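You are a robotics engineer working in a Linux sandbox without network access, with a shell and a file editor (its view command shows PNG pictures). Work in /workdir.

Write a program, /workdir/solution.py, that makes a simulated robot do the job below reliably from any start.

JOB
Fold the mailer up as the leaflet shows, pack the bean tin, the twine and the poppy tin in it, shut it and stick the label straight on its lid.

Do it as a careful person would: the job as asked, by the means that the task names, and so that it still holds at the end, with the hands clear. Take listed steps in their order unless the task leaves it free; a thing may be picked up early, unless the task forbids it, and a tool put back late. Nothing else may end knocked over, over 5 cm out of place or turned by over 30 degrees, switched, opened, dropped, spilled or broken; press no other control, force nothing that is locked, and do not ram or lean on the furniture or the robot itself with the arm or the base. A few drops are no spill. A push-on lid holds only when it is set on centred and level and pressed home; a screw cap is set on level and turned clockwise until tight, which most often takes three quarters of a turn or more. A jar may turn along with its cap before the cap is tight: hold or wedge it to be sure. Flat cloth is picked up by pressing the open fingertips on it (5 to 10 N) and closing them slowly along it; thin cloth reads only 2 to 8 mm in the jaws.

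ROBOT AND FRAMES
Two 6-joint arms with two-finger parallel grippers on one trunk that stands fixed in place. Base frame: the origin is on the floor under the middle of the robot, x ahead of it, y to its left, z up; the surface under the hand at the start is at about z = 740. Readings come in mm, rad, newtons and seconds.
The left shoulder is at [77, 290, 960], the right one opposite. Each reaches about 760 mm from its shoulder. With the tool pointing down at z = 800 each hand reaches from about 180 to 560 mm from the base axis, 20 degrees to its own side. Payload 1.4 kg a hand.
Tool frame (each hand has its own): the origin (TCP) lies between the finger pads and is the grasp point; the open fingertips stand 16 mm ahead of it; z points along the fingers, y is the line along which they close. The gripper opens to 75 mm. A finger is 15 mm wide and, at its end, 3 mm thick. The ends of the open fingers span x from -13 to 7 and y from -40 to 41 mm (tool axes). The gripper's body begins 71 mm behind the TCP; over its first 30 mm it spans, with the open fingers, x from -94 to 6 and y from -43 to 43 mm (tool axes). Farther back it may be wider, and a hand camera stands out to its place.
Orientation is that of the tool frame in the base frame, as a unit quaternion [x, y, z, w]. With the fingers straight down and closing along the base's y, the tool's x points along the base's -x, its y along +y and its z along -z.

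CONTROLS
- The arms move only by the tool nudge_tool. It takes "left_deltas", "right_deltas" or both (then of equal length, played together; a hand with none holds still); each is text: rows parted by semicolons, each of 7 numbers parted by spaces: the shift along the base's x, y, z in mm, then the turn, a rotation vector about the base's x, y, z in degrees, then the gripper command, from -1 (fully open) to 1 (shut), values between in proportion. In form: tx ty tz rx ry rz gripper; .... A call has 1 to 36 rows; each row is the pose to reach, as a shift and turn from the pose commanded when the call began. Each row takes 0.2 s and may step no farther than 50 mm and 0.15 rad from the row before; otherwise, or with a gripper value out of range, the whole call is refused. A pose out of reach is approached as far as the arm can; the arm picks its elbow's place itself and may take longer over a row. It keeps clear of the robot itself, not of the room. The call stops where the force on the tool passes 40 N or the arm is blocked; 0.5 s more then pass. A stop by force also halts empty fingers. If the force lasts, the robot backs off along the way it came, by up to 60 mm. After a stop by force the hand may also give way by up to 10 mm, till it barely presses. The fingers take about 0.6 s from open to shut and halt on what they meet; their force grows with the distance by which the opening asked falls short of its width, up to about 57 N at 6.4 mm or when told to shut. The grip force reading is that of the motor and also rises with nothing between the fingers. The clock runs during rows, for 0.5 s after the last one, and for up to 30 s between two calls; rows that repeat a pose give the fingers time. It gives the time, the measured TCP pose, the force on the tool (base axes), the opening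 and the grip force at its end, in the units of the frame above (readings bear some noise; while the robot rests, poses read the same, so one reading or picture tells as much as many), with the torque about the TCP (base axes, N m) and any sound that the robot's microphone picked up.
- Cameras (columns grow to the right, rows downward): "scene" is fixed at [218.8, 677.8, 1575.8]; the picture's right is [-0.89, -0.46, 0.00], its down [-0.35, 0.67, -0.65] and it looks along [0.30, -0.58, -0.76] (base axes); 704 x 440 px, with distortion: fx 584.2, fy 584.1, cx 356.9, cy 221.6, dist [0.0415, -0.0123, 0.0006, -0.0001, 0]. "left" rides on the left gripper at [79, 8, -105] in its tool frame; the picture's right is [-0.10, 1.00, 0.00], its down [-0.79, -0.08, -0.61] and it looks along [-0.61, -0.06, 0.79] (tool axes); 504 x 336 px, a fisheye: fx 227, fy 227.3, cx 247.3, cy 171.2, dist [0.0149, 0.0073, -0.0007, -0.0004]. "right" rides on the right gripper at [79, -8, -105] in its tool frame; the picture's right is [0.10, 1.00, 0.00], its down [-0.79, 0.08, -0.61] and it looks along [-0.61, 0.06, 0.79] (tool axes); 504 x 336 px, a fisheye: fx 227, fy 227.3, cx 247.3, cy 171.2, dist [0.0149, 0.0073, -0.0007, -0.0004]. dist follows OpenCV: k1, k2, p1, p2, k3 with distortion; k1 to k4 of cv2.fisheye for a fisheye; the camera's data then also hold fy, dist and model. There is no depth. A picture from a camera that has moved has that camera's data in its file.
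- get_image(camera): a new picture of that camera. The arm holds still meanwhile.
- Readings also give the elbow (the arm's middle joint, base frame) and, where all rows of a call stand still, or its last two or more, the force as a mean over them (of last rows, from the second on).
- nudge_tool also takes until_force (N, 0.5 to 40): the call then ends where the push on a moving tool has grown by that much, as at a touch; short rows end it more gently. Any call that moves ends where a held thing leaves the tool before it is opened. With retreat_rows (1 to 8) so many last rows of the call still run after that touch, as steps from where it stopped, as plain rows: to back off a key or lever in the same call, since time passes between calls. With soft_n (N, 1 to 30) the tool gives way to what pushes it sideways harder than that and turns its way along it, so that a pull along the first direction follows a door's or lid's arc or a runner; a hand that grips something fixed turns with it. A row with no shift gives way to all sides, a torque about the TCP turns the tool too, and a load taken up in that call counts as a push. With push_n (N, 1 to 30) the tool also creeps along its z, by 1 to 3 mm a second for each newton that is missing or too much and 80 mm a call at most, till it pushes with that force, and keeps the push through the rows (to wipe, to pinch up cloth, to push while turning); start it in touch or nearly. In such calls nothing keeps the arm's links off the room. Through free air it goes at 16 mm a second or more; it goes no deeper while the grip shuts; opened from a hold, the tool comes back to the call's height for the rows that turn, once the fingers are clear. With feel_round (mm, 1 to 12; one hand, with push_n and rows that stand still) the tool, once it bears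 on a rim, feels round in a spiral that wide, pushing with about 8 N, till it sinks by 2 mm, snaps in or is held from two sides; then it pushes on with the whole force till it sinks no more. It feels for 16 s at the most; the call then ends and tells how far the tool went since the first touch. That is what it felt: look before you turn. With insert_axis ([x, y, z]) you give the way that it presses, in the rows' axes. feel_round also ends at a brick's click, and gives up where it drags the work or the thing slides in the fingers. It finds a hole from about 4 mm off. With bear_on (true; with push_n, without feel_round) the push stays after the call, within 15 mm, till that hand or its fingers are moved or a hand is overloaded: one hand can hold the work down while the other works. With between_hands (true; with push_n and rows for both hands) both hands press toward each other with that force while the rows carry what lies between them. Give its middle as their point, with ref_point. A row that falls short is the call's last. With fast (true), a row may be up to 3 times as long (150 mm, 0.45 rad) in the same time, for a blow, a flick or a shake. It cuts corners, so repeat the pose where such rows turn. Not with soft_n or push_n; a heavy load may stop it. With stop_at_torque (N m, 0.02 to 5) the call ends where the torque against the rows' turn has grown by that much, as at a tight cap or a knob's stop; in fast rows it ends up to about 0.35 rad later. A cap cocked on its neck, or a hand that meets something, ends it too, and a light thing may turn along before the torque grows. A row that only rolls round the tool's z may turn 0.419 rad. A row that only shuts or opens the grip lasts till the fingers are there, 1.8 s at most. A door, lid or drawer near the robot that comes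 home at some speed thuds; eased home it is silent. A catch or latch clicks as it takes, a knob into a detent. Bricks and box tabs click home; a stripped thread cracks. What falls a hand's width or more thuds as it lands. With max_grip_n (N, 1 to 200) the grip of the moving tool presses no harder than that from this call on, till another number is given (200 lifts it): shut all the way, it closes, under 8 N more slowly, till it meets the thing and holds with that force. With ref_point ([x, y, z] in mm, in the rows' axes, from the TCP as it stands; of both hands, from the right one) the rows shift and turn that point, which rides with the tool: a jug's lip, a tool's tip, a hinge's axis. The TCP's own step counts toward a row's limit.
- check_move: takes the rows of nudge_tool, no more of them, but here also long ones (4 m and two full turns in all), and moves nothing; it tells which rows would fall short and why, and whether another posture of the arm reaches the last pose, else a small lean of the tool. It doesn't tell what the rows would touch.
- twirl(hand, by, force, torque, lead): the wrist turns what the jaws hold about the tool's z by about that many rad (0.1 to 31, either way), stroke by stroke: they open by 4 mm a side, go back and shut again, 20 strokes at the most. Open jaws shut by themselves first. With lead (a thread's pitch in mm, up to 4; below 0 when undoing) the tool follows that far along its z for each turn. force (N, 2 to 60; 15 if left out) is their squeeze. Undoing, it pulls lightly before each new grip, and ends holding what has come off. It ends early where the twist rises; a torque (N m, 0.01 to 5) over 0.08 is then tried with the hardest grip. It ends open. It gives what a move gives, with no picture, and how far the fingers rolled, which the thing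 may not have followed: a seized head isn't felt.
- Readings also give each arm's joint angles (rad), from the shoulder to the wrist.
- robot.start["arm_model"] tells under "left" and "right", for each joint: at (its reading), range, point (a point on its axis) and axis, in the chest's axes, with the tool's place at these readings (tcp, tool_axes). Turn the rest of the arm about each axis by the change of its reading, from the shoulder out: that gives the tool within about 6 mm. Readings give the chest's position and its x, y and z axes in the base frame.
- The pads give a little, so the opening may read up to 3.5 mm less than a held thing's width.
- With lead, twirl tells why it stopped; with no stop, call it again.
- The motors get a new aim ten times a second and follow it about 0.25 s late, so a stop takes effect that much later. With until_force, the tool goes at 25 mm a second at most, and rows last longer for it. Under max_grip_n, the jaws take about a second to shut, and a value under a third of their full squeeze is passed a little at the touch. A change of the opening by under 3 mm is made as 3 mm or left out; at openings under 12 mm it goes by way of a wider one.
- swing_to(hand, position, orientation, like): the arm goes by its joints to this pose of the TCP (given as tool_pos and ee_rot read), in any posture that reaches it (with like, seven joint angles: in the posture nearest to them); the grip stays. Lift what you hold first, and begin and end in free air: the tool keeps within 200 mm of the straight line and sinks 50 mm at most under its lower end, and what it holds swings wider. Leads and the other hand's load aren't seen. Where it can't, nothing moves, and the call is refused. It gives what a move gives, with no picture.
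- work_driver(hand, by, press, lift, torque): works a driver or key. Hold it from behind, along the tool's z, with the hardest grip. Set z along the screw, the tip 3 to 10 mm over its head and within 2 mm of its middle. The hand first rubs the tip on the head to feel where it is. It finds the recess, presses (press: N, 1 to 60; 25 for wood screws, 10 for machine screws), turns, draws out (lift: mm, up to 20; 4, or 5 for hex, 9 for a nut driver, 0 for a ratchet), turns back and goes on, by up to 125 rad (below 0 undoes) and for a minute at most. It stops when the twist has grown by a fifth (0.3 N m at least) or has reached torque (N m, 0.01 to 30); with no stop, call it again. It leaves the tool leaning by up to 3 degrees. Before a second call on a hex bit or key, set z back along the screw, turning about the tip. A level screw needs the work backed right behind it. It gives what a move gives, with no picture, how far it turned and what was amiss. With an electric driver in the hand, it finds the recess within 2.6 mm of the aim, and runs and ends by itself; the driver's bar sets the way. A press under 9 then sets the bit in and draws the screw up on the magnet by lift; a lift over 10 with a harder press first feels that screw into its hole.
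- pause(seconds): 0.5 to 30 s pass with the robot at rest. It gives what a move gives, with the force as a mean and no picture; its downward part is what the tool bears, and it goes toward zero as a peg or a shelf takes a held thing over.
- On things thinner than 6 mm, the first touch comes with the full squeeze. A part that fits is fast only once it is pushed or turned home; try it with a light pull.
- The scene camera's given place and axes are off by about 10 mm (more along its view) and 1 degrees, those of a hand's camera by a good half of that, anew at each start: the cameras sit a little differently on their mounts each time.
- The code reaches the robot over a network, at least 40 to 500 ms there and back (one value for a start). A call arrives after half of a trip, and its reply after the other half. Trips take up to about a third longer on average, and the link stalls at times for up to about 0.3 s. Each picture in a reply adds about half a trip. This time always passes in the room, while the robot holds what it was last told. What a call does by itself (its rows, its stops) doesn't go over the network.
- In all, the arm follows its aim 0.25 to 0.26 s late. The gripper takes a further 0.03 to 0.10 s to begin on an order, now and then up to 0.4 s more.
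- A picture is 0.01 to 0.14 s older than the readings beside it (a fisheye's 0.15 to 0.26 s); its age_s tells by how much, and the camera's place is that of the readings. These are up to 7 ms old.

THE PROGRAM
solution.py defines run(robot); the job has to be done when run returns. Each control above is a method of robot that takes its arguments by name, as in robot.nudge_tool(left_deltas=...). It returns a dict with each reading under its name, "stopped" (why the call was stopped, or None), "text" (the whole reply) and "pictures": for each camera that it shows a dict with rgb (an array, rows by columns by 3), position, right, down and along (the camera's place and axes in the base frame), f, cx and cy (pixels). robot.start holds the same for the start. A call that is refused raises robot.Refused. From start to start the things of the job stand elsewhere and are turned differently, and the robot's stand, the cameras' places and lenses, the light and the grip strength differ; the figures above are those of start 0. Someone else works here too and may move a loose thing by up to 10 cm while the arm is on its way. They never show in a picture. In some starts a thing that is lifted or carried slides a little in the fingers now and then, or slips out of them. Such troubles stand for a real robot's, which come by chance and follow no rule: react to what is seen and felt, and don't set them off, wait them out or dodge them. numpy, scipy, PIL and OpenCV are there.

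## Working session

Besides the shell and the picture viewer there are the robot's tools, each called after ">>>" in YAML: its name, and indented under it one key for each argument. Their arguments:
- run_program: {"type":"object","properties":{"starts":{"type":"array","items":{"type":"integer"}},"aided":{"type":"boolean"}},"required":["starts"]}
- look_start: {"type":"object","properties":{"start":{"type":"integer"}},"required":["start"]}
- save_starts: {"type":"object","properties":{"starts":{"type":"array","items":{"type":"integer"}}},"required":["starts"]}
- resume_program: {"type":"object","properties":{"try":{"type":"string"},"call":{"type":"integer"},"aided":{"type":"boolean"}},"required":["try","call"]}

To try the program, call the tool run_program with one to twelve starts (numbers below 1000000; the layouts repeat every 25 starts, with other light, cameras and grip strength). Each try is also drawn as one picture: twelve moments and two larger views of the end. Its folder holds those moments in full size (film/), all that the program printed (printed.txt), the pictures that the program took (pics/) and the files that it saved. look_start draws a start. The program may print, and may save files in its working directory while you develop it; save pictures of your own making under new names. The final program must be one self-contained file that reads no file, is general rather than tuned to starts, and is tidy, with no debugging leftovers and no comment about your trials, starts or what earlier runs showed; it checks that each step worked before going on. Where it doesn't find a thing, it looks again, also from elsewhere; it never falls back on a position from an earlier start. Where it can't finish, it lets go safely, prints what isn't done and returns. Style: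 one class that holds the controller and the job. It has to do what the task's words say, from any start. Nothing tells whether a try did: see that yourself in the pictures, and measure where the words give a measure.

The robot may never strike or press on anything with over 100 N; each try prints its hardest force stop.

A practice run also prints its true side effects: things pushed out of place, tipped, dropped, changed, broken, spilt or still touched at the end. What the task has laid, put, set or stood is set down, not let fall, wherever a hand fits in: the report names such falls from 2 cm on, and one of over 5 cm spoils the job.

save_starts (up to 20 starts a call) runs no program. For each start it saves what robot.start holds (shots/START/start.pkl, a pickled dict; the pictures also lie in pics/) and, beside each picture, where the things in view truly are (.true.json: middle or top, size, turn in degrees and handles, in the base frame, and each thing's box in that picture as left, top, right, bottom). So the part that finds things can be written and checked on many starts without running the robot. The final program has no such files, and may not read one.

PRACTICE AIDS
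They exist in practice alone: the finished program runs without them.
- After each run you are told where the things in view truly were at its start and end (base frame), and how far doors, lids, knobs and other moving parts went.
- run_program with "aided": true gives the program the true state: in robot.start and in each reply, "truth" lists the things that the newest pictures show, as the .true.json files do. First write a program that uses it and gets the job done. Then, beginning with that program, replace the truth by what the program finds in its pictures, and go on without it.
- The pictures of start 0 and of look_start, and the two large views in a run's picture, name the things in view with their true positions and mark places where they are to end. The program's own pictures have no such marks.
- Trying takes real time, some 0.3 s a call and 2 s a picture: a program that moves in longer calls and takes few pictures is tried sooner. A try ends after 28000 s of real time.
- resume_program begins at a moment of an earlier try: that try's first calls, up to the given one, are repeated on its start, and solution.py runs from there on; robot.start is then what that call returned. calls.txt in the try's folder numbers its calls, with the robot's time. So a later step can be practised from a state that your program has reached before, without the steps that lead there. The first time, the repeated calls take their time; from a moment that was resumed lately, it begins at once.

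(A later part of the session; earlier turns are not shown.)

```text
truly, at the start (base frame, mm): mailer middle [338.0, 90.0, 741.0], turned -72.0 degrees; bean tin middle [409.0, -267.0, 748.0], turned -84.0 degrees; mailer inside top [342.0, 91.0, 743.0], turned -72.0 degrees; twine middle [505.0, -284.0, 749.0], turned -120.0 degrees; poppy tin middle [306.0, -339.0, 748.0], turned 155.0 degrees; label middle [563.0, 354.0, 815.0], turned -117.0 degrees; mailer front wall middle [245.0, 59.0, 741.0], turned to 0.0 degrees (shut 90.0, open 0.0); mailer back wall middle [431.0, 120.0, 741.0], turned to -0.0 degrees (shut 90.0, open 0.0); mailer right outer wall middle [380.0, -39.0, 741.0], turned to 0.0 degrees (shut 90.0, open 0.0); mailer left outer wall middle [296.0, 218.0, 741.0], turned to 0.0 degrees (shut 90.0, open 0.0); mailer right front ear middle [284.0, -57.0, 741.0], turned to -0.0 degrees (shut 90.0, open 0.0); mailer left front ear middle [208.0, 176.0, 741.0], turned to -0.0 degrees (shut 90.0, open 0.0); mailer right back ear middle [468.0, 3.0, 741.0], turned to 0.0 degrees (shut 90.0, open 0.0); mailer left back ear middle [392.0, 236.0, 741.0], turned to 0.0 degrees (shut 90.0, open 0.0); mailer right wall top middle [392.0, -77.0, 741.0], turned to 0.0 degrees (shut 90.0, open 0.0); mailer left wall top middle [284.0, 256.0, 741.0], turned to 0.0 degrees (shut 90.0, open 0.0)
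truly, at the end (base frame, mm): label middle [470.0, -41.0, 814.0], turned -122.0 degrees; mailer right wall top middle [427.0, -124.0, 815.0], turned to 80.8 degrees (shut 90.0, open 0.0); mailer right outer wall middle [426.0, -127.0, 778.0], turned to 89.7 degrees (shut 90.0, open 0.0); mailer right inner wall middle [429.0, -120.0, 780.0], turned to 98.6 degrees (shut 90.0, open 0.0); mailer lid middle [476.0, -42.0, 812.0], turned to 91.1 degrees (shut 90.0, open 0.0); mailer front wall middle [423.0, -10.0, 778.0], turned to 89.3 degrees (shut 90.0, open 0.0); mailer tuck flap middle [426.0, -12.0, 777.0], turned to 88.5 degrees (shut 90.0, open 0.0); mailer left wall top middle [525.0, 40.0, 815.0], turned to 80.9 degrees (shut 90.0, open 0.0); scrap tray middle [475.0, 590.0, 752.0], turned -90.0 degrees; new foam ring middle [315.0, 700.0, 754.0], turned 0.0 degrees; mailer left inner wall middle [523.0, 36.0, 780.0], turned to 98.5 degrees (shut 90.0, open 0.0); mailer left outer wall middle [527.0, 43.0, 778.0], turned to 89.7 degrees (shut 90.0, open 0.0); label feeder middle [597.0, 338.0, 777.0], turned -117.0 degrees
truly, parts that move: mailer front wall turns from 90 (shut) to 0 (open) degrees: 0 at the start, 0 to 129.9 on the way, 89.3 at the end; mailer back wall turns from 90 (shut) to 0 (open) degrees: -0 at the start, -0 to 155.8 on the way, 91 at the end; mailer right outer wall turns from 90 (shut) to 0 (open) degrees: 0 at the start, 0 to 90.4 on the way, 89.7 at the end; mailer left outer wall turns from 90 (shut) to 0 (open) degrees: 0 at the start, -0.9 to 90.4 on the way, 89.7 at the end; mailer right front ear turns from 90 (shut) to 0 (open) degrees: -0 at the start, -0 to 155.8 on the way, 89.6 at the end; mailer left front ear turns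 from 90 (shut) to 0 (open) degrees: -0 at the start, -0 to 156 on the way, 89.6 at the end; mailer right back ear turns from 90 (shut) to 0 (open) degrees: 0 at the start, -51.5 to 158.8 on the way, 89.6 at the end; mailer left back ear turns from 90 (shut) to 0 (open) degrees: 0 at the start, -59.5 to 168.4 on the way, 89.6 at the end

start 5012: the program ran to its end; ended at 1510 s after 665 calls; force stops 0; side effects: none; picture: runs/119_start5012/film.png
truly, at the start (base frame, mm): mailer middle [410.0, -110.0, 741.0], turned -88.0 degrees; bean tin middle [542.0, -328.0, 748.0], turned 78.0 degrees; mailer inside top [414.0, -110.0, 743.0], turned -88.0 degrees; twine middle [484.0, -429.0, 749.0], turned -5.0 degrees; poppy tin middle [294.0, -391.0, 748.0], turned -119.0 degrees; label middle [453.0, 305.0, 815.0], turned -69.0 degrees; mailer left front ear middle [309.0, 8.0, 741.0], turned to 0.0 degrees (shut 90.0, open 0.0); mailer right front ear middle [318.0, -237.0, 741.0], turned to -0.0 degrees (shut 90.0, open 0.0); mailer front wall middle [312.0, -114.0, 741.0], turned to 0.0 degrees (shut 90.0, open 0.0); mailer right wall top middle [417.0, -285.0, 741.0], turned to 0.0 degrees (shut 90.0, open 0.0); mailer right inner wall middle [419.0, -324.0, 742.0], turned to 0.0 degrees (shut 90.0, open 0.0); mailer left outer wall middle [405.0, 24.0, 742.0], turned to 0.0 degrees (shut 90.0, open 0.0); mailer right outer wall middle [415.0, -245.0, 741.0], turned to 0.0 degrees (shut 90.0, open 0.0); mailer left wall top middle [403.0, 64.0, 742.0], turned to 0.0 degrees (shut 90.0, open 0.0); mailer left inner wall middle [402.0, 103.0, 742.0], turned to 0.0 degrees (shut 90.0, open 0.0); mailer left back ear middle [502.0,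 16.0, 741.0], turned to 0.0 degrees (shut 90.0, open 0.0)
truly, at the end (base frame, mm): label middle [386.0, -27.0, 814.0], turned -90.0 degrees; mailer right wall top middle [385.0, -126.0, 815.0], turned to 80.8 degrees (shut 90.0, open 0.0); mailer right outer wall middle [385.0, -129.0, 778.0], turned to 89.7 degrees (shut 90.0, open 0.0); mailer right inner wall middle [385.0, -122.0, 780.0], turned to 98.5 degrees (shut 90.0, open 0.0); mailer lid middle [385.0, -30.0, 812.0], turned to 91.2 degrees (shut 90.0, open 0.0); mailer front wall middle [323.0, -30.0, 778.0], turned to 89.3 degrees (shut 90.0, open 0.0); new foam ring middle [315.0, 600.0, 754.0], turned 0.0 degrees; mailer back wall middle [446.0, -31.0, 778.0], turned to 91.0 degrees (shut 90.0, open 0.0); label feeder middle [484.0, 326.0, 777.0], turned -77.0 degrees; scrap tray middle [475.0, 490.0, 752.0], turned -90.0 degrees; mailer left wall top middle [385.0, 65.0, 815.0], turned to 81.1 degrees (shut 90.0, open 0.0); mailer left lid wing middle [386.0, 55.0, 785.0], turned to 93.2 degrees (shut 90.0, open 0.0); mailer left inner wall middle [385.0, 61.0, 780.0], turned to 98.2 degrees (shut 90.0, open 0.0); mailer left outer wall middle [385.0, 68.0, 778.0], turned to 89.7 degrees (shut 90.0, open 0.0); clogged foam ring middle [575.0, 610.0, 754.0], turned 0.0 degrees; cat fountain bowl middle [445.0, 750.0, 789.0], turned -90.0 degrees
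truly, parts that move: mailer left front ear turns from 90 (shut) to 0 (open) degrees: 0 at the start, 0 to 156.9 on the way, 89.6 at the end; mailer right front ear turns from 90 (shut) to 0 (open) degrees: -0 at the start, -0 to 155.7 on the way, 89.6 at the end; mailer front wall turns from 90 (shut) to 0 (open) degrees: 0 at the start, 0 to 128.9 on the way, 89.3 at the end; mailer right wall top turns from 90 (shut) to 0 (open) degrees: 0 at the start, -0.6 to 98.4 on the way, 80.8 at the end; mailer right inner wall turns from 90 (shut) to 0 (open) degrees: 0 at the start, 0 to 108.3 on the way, 98.5 at the end; mailer left outer wall turns from 90 (shut) to 0 (open) degrees: 0 at the start, -0.9 to 90.4 on the way, 89.7 at the end; mailer right outer wall turns from 90 (shut) to 0 (open) degrees: 0 at the start, 0 to 90.4 on the way, 89.7 at the end; mailer left wall top turns from 90 (shut) to 0 (open) degrees: 0 at the start, -5.3 to 98.4 on the way, 81.1 at the end

start 5024: the program ran to its end; ended at 1295 s after 561 calls; force stops 0; side effects: none; picture: runs/119_start5024/film.png
truly, at the start (base frame, mm): mailer middle [433.0, -22.0, 741.0], turned -58.0 degrees; bean tin middle [394.0, -369.0, 748.0], turned -127.0 degrees; mailer inside top [437.0, -20.0, 743.0], turned -58.0 degrees; twine middle [518.0, -348.0, 749.0], turned -143.0 degrees; poppy tin middle [629.0, -289.0, 748.0], turned -120.0 degrees; label middle [439.0, 375.0, 815.0], turned -122.0 degrees; label feeder middle [470.0, 355.0, 777.0], turned -122.0 degrees; scrap tray middle [525.0, 540.0, 752.0], turned -90.0 degrees; new foam ring middle [365.0, 650.0, 754.0], turned 0.0 degrees; mailer right front ear middle [416.0, -177.0, 741.0], turned to -0.0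 degrees (shut 90.0, open 0.0); mailer front wall middle [350.0, -73.0, 741.0], turned to 0.0 degrees (shut 90.0, open 0.0); mailer right outer wall middle [504.0, -136.0, 741.0], turned to -0.0 degrees (shut 90.0, open 0.0); mailer right wall top middle [525.0, -170.0, 741.0], turned to 0.0 degrees (shut 90.0, open 0.0); mailer left inner wall middle [321.0, 160.0, 741.0], turned to 0.0 degrees (shut 90.0, open 0.0); mailer right inner wall middle [546.0, -204.0, 741.0], turned to 0.0 degrees (shut 90.0, open 0.0); clogged foam ring middle [625.0, 660.0, 754.0], turned 0.0 degrees
truly, at the end (base frame, mm): mailer middle [386.0, -91.0, 741.0], turned -91.0 degrees; bean tin middle [578.0, -394.0, 748.0], turned -180.0 degrees; mailer inside top [390.0, -91.0, 743.0], turned -91.0 degrees; twine middle [518.0, -348.0, 749.0], turned -143.0 degrees; poppy tin middle [587.0, -320.0, 748.0], turned -179.0 degrees; label middle [439.0, 375.0, 815.0], turned -122.0 degrees; mailer tuck flap middle [453.0, -92.0, 967.0], turned to 0.1 degrees (shut 90.0, open 0.0); mailer right wall top middle [385.0, -186.0, 815.0], turned to 81.6 degrees (shut 90.0, open 0.0); mailer right lid wing middle [449.0, -207.0, 875.0], turned to 0.0 degrees (shut 90.0, open 0.0); mailer lid middle [451.0, -92.0, 874.0], turned to -0.1 degrees (shut 90.0, open 0.0); mailer left lid wing middle [453.0, 22.0, 875.0], turned to 0.0 degrees (shut 90.0, open 0.0); mailer right inner wall middle [385.0, -183.0, 780.0], turned to 97.8 degrees (shut 90.0, open 0.0); mailer front wall middle [324.0, -90.0, 778.0], turned to 88.5 degrees (shut 90.0, open 0.0); mailer right outer wall middle [385.0, -190.0, 778.0], turned to 89.7 degrees (shut 90.0, open 0.0); mailer back wall middle [449.0, -92.0, 778.0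], turned to 88.8 degrees (shut 90.0, open 0.0); mailer left inner wall middle [390.0, 119.0, 757.0], turned to 26.8 degrees (shut 90.0, open 0.0)
truly, parts that move: mailer right front ear turns from 90 (shut) to 0 (open) degrees: -0 at the start, -0 to 156.4 on the way, 89.5 at the end; mailer front wall turns from 90 (shut) to 0 (open) degrees: 0 at the start, 0 to 131.1 on the way, 88.5 at the end; mailer right outer wall turns from 90 (shut) to 0 (open) degrees: -0 at the start, -0 to 90.4 on the way, 89.7 at the end; mailer right wall top turns from 90 (shut) to 0 (open) degrees: 0 at the start, -1.2 to 98.4 on the way, 81.6 at the end; mailer left inner wall turns from 90 (shut) to 0 (open) degrees: 0 at the start, 0 to 51.7 on the way, 26.8 at the end; mailer right inner wall turns from 90 (shut) to 0 (open) degrees: 0 at the start, 0 to 110.1 on the way, 97.8 at the end; mailer left front ear turns from 90 (shut) to 0 (open) degrees: -0 at the start, -0 to 157.2 on the way, 89.9 at the end; mailer right back ear turns from 90 (shut) to 0 (open) degrees: 0 at the start, -55 to 157.3 on the way, 89.5 at the end
Setback in the left wall: the left strip does not rise.
Setback in the left wall: the left strip does not rise.
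Not done: the left wall, packing, the wings, shutting the lid, laying the label, pressing the label on.
```

```bash
cd /workdir; sed -n '/def raise_strip/,$p' src/p6_fold.py | sed -n '62,200p'; for s in 5003 5024; do echo $s; ls runs/119_start$s/film | tr '\n' ' '; ls runs/119_start$s/pics/*.png | sed 's/.*\///; s/.png//; s/_right/r/; s/_left/l/; s/_scene/s/' | sort -n | tail -62 | tr '\n' ' '; echo; done
```

```text
        """Draw a bent strip upright by its ridge and press that down on the ears, which sets the top crease."""
        def on_ridge(outer, top, inward, down, off=1.5):
            return step(on_panel('top', [ROLL_X, INNER_Y, 0], outer=outer, top=top) + [0, 1, off], RIDGE_LEAN,
                        push=(0, -inward, -down), rows=2)

        start = self.angle(hand + ' outer')
        self.fly(hand, on_ridge(start, 38, 0, 0, 70)['at'], RIDGE_LEAN, 0)
        self.move(hand, on_ridge(start, 38, 0, 0, 14), on_ridge(start, 38, 1.5, 2), wait(2))
        self.move(hand, *dwelling(2, (on_ridge(outer, 42, 3, 3) for outer in (60, 70, 80, 90) if outer > start)))
        self.move(hand, on_ridge(90, 60, 4, 10), on_ridge(90, 88, 4, 20), wait(8))
        self.move(hand, on_ridge(90, 70, 2, 3), *(on_ridge(outer, 52, 0, 1) for outer in (78, 66, 55)),
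                  on_ridge(55, 52, 0, 0, 70))

    def straddle_strip(self, hand):
        """Push a bent strip upright with one finger and close the other on its inner side."""
        def astride(outer, radius, lean, gap, push, off=1.5):
            turn, shift = panel('outer', outer=outer)
            return step(turn @ [ROLL_X, WALL_Y + radius, -off] + shift, (15, lean, 0), gap=gap, finger=gap / 2,
                        push=push * turn[:, 2])

        self.fly(hand, (ROLL_X, 175, 75), (15, 55, 0), FULL_GAP, FULL_GAP / 2)
        self.move(hand, astride(50, 58, 55, FULL_GAP, 0, 22))
        self.move(hand, *dwelling(3, (astride(*values) for values in STRADDLE_PATH)))

    def roll_wall(self, hand):
        def bend():
            return self.angle(hand + ' top') + self.angle(hand + ' inner')

        def look():
            self.look(hand, HIGH_VIEW, {hand + ' outer': (0, 92), hand + ' inner': (0, 110), 'back': (60, 100)})

        def lift(attempt):
            self.raise_strip(hand, 16 + 4 * attempt)
            look()

        def act(attempt):
            self.until(f'the {hand} strip does not rise', lambda: self.angle(hand + ' outer') > 30, lift, 4)
            self.square_back_wall(hand)
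            self.fly(hand, (-30, 220, 170), (10, 20, 0), 0)
            if bend() < 60:
                if not self.roll_strip(hand, 5.5 + 3 * attempt):
                    return look()
            elif self.angle(hand + ' outer') > 75:
                self.fly(hand, (ROLL_X - 10, 95.5, 120), (20, 3, 0), 34)
            else:
                self.press_ridge(hand)
                self.straddle_strip(hand)
            if self.seat_strip(hand):
                self.locked = {**self.locked, **{f'{hand} {crease}': angle for crease, angle in ROLLED.items()}}
                self.locked.update(front=90, back=89.5)
                self.expect(self.locked)
            else:
                self.expect({hand + ' outer': 51, hand + ' top': 40, hand + ' inner': 70})
                look()
                if self.angle(hand + ' outer') > 75:
                    self.expect({f'{hand} {crease}': angle for crease, angle in ROLLED.items()})

        self.until(f'the {hand} wall is not rolled', lambda: hand + ' outer' in self.locked, act, 5)
        self.fly(hand, *HIGH_VIEW)

    def roll_right_wall(self):
        self.hold_front_wall('left', self.work_y, ROLL_ROOM)
        self.roll_wall('right')

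    def roll_left_wall(self):
        self.hold_front_wall('right', self.work_y, ROLL_ROOM)
        self.roll_wall('left')
        self.carry('right', 390, -35, 0, 3)
        self.release_front_wall()

5003
00_0s.png 01_74s.png 02_135s.png 03_196s.png 04_337s.png 05_462s.png 06_548s.png 07_666s.png 08_782s.png 09_841s.png 10_915s.png 11_1010s.png 315r 316l 317s 323r 324l 325s 334r 335l 336s 343r 344l 345s 354r 355l 356s 364l 365r 366s 374l 375r 376s 384l 385r 386s 390r 391l 392s 398r 399l 400s 408r 409l 410s 418r 419l 420s 427r 428l 429s 435r 436l 437s 465l 466r 467s 473l 474r 475s 482l 483r 484s 513r 514l 515s 517r 519r 529r 531r 538r 546l 547r 548s 
5024
00_0s.png 01_93s.png 02_202s.png 03_434s.png 04_547s.png 05_691s.png 06_865s.png 07_964s.png 08_1054s.png 09_1136s.png 10_1210s.png 11_1295s.png 404r 405s 413l 414r 415s 419r 420l 421s 427r 428l 429s 437r 438l 439s 447r 448l 449s 456r 457l 458s 464r 465l 466s 494l 495r 496s 502l 503r 504s 508l 509r 510s 517l 518r 519s 526l 527r 528s 535l 536r 537s 544l 545r 546s 553r 554l 555s 561l 562r 563s 570l 571r 572s 579l 580r 581s 588l 589r 590s 597l 598r 599s 
```

View /workdir/runs/119_start5003/film.png

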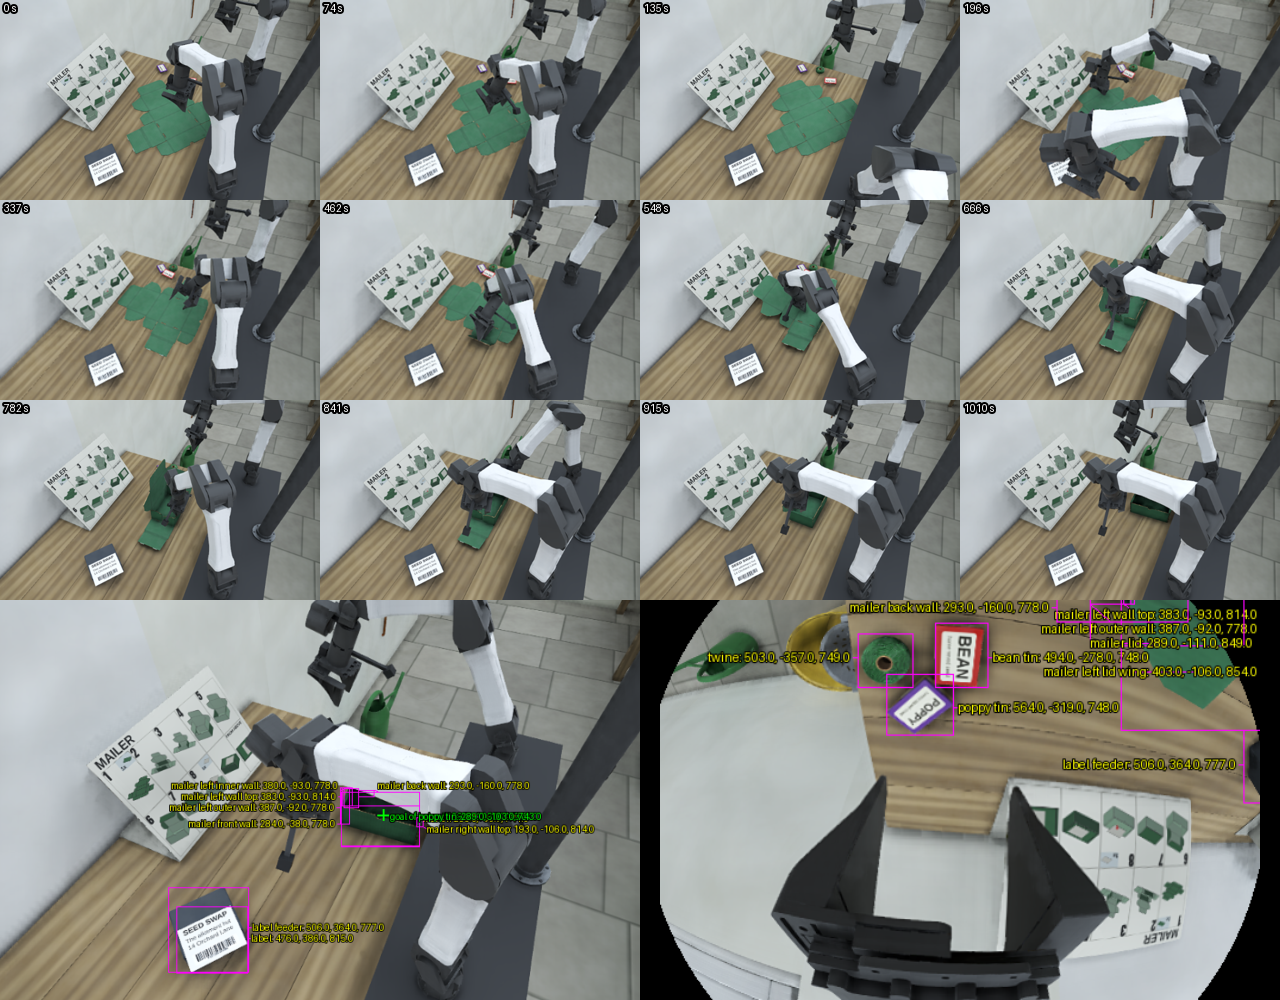

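View /workdir/runs/119_start5024/film.png

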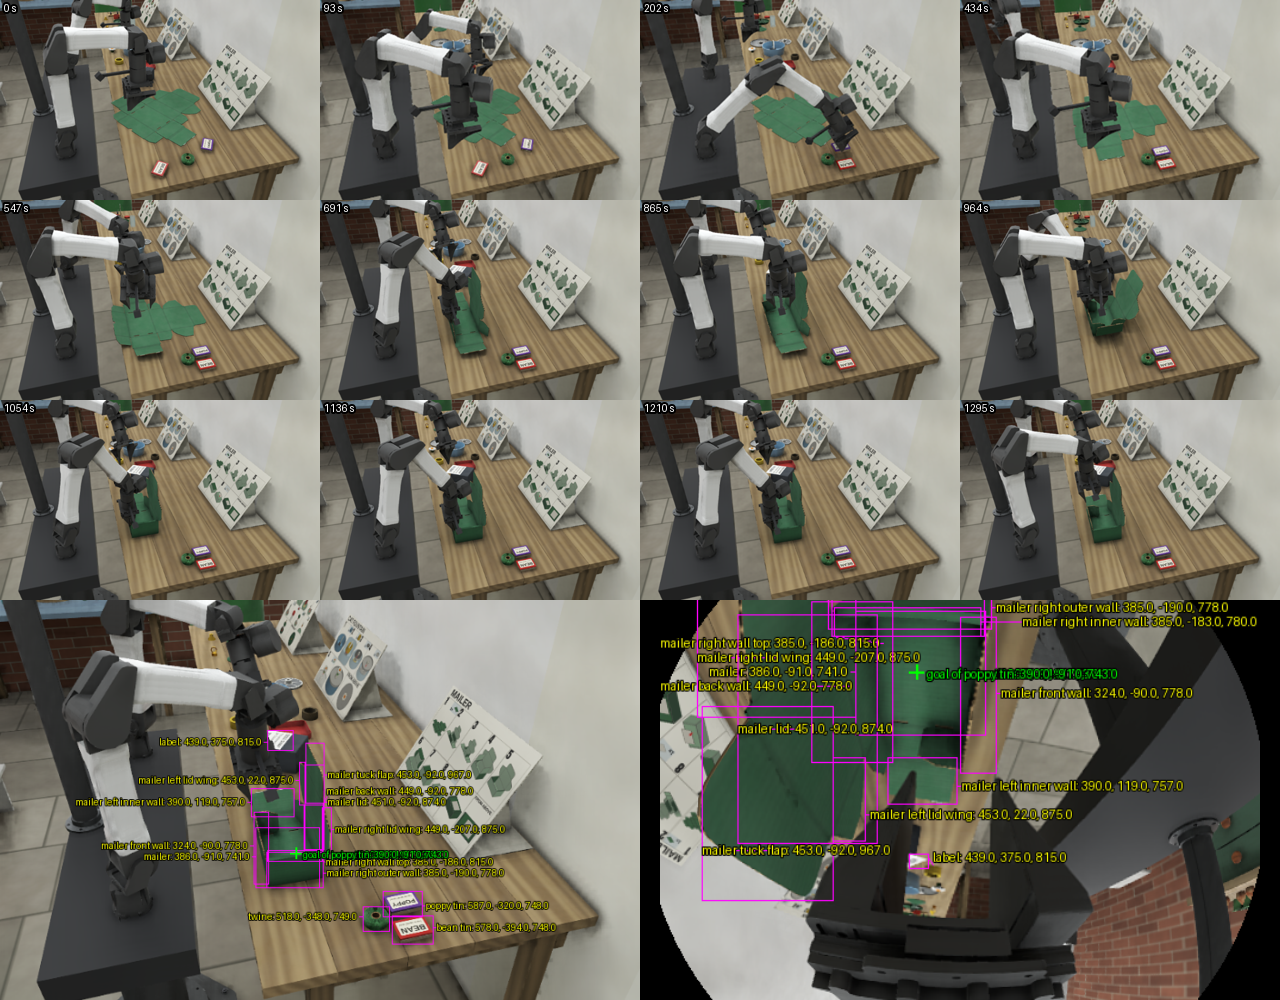

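```bash
cd /workdir; ls; wc -l src/*.py
```

```text
dev
final_v1.py
final_v2.py
final_v3.py
pics
runs
shots
solution.py
src
src_bak103
src_bak108
src_bak111
start0
    62 src/dry.py
   131 src/hooks.py
  2311 src/job.py
    20 src/mkprobe.py
     7 src/off.py
   320 src/p1_math.py
   356 src/p2_vision.py
   290 src/p3_control.py
    65 src/p3a_tables.py
   239 src/p4_see.py
   197 src/p5_goods.py
   476 src/p6_fold.py
   149 src/p7_pack.py
   166 src/p8_label.py
    53 src/p9_end.py
    10 src/pr.py
    38 src/redo.py
     2 src/sub.py
    13 src/t1.py
    37 src/wrap.py
    27 src/x1.py
    14 src/x10.py
    11 src/x11.py
    17 src/x12.py
    14 src/x13.py
    19 src/x14.py
    47 src/x15.py
    19 src/x16.py
    10 src/x17.py
    10 src/x18.py
    18 src/x19.py
    17 src/x2.py
    15 src/x20.py
    13 src/x21.py
     8 src/x22.py
     4 src/x3.py
    16 src/x4.py
     8 src/x5.py
    14 src/x6.py
    46 src/x7.py
    31 src/x8.py
    16 src/x9.py
  5336 total
```

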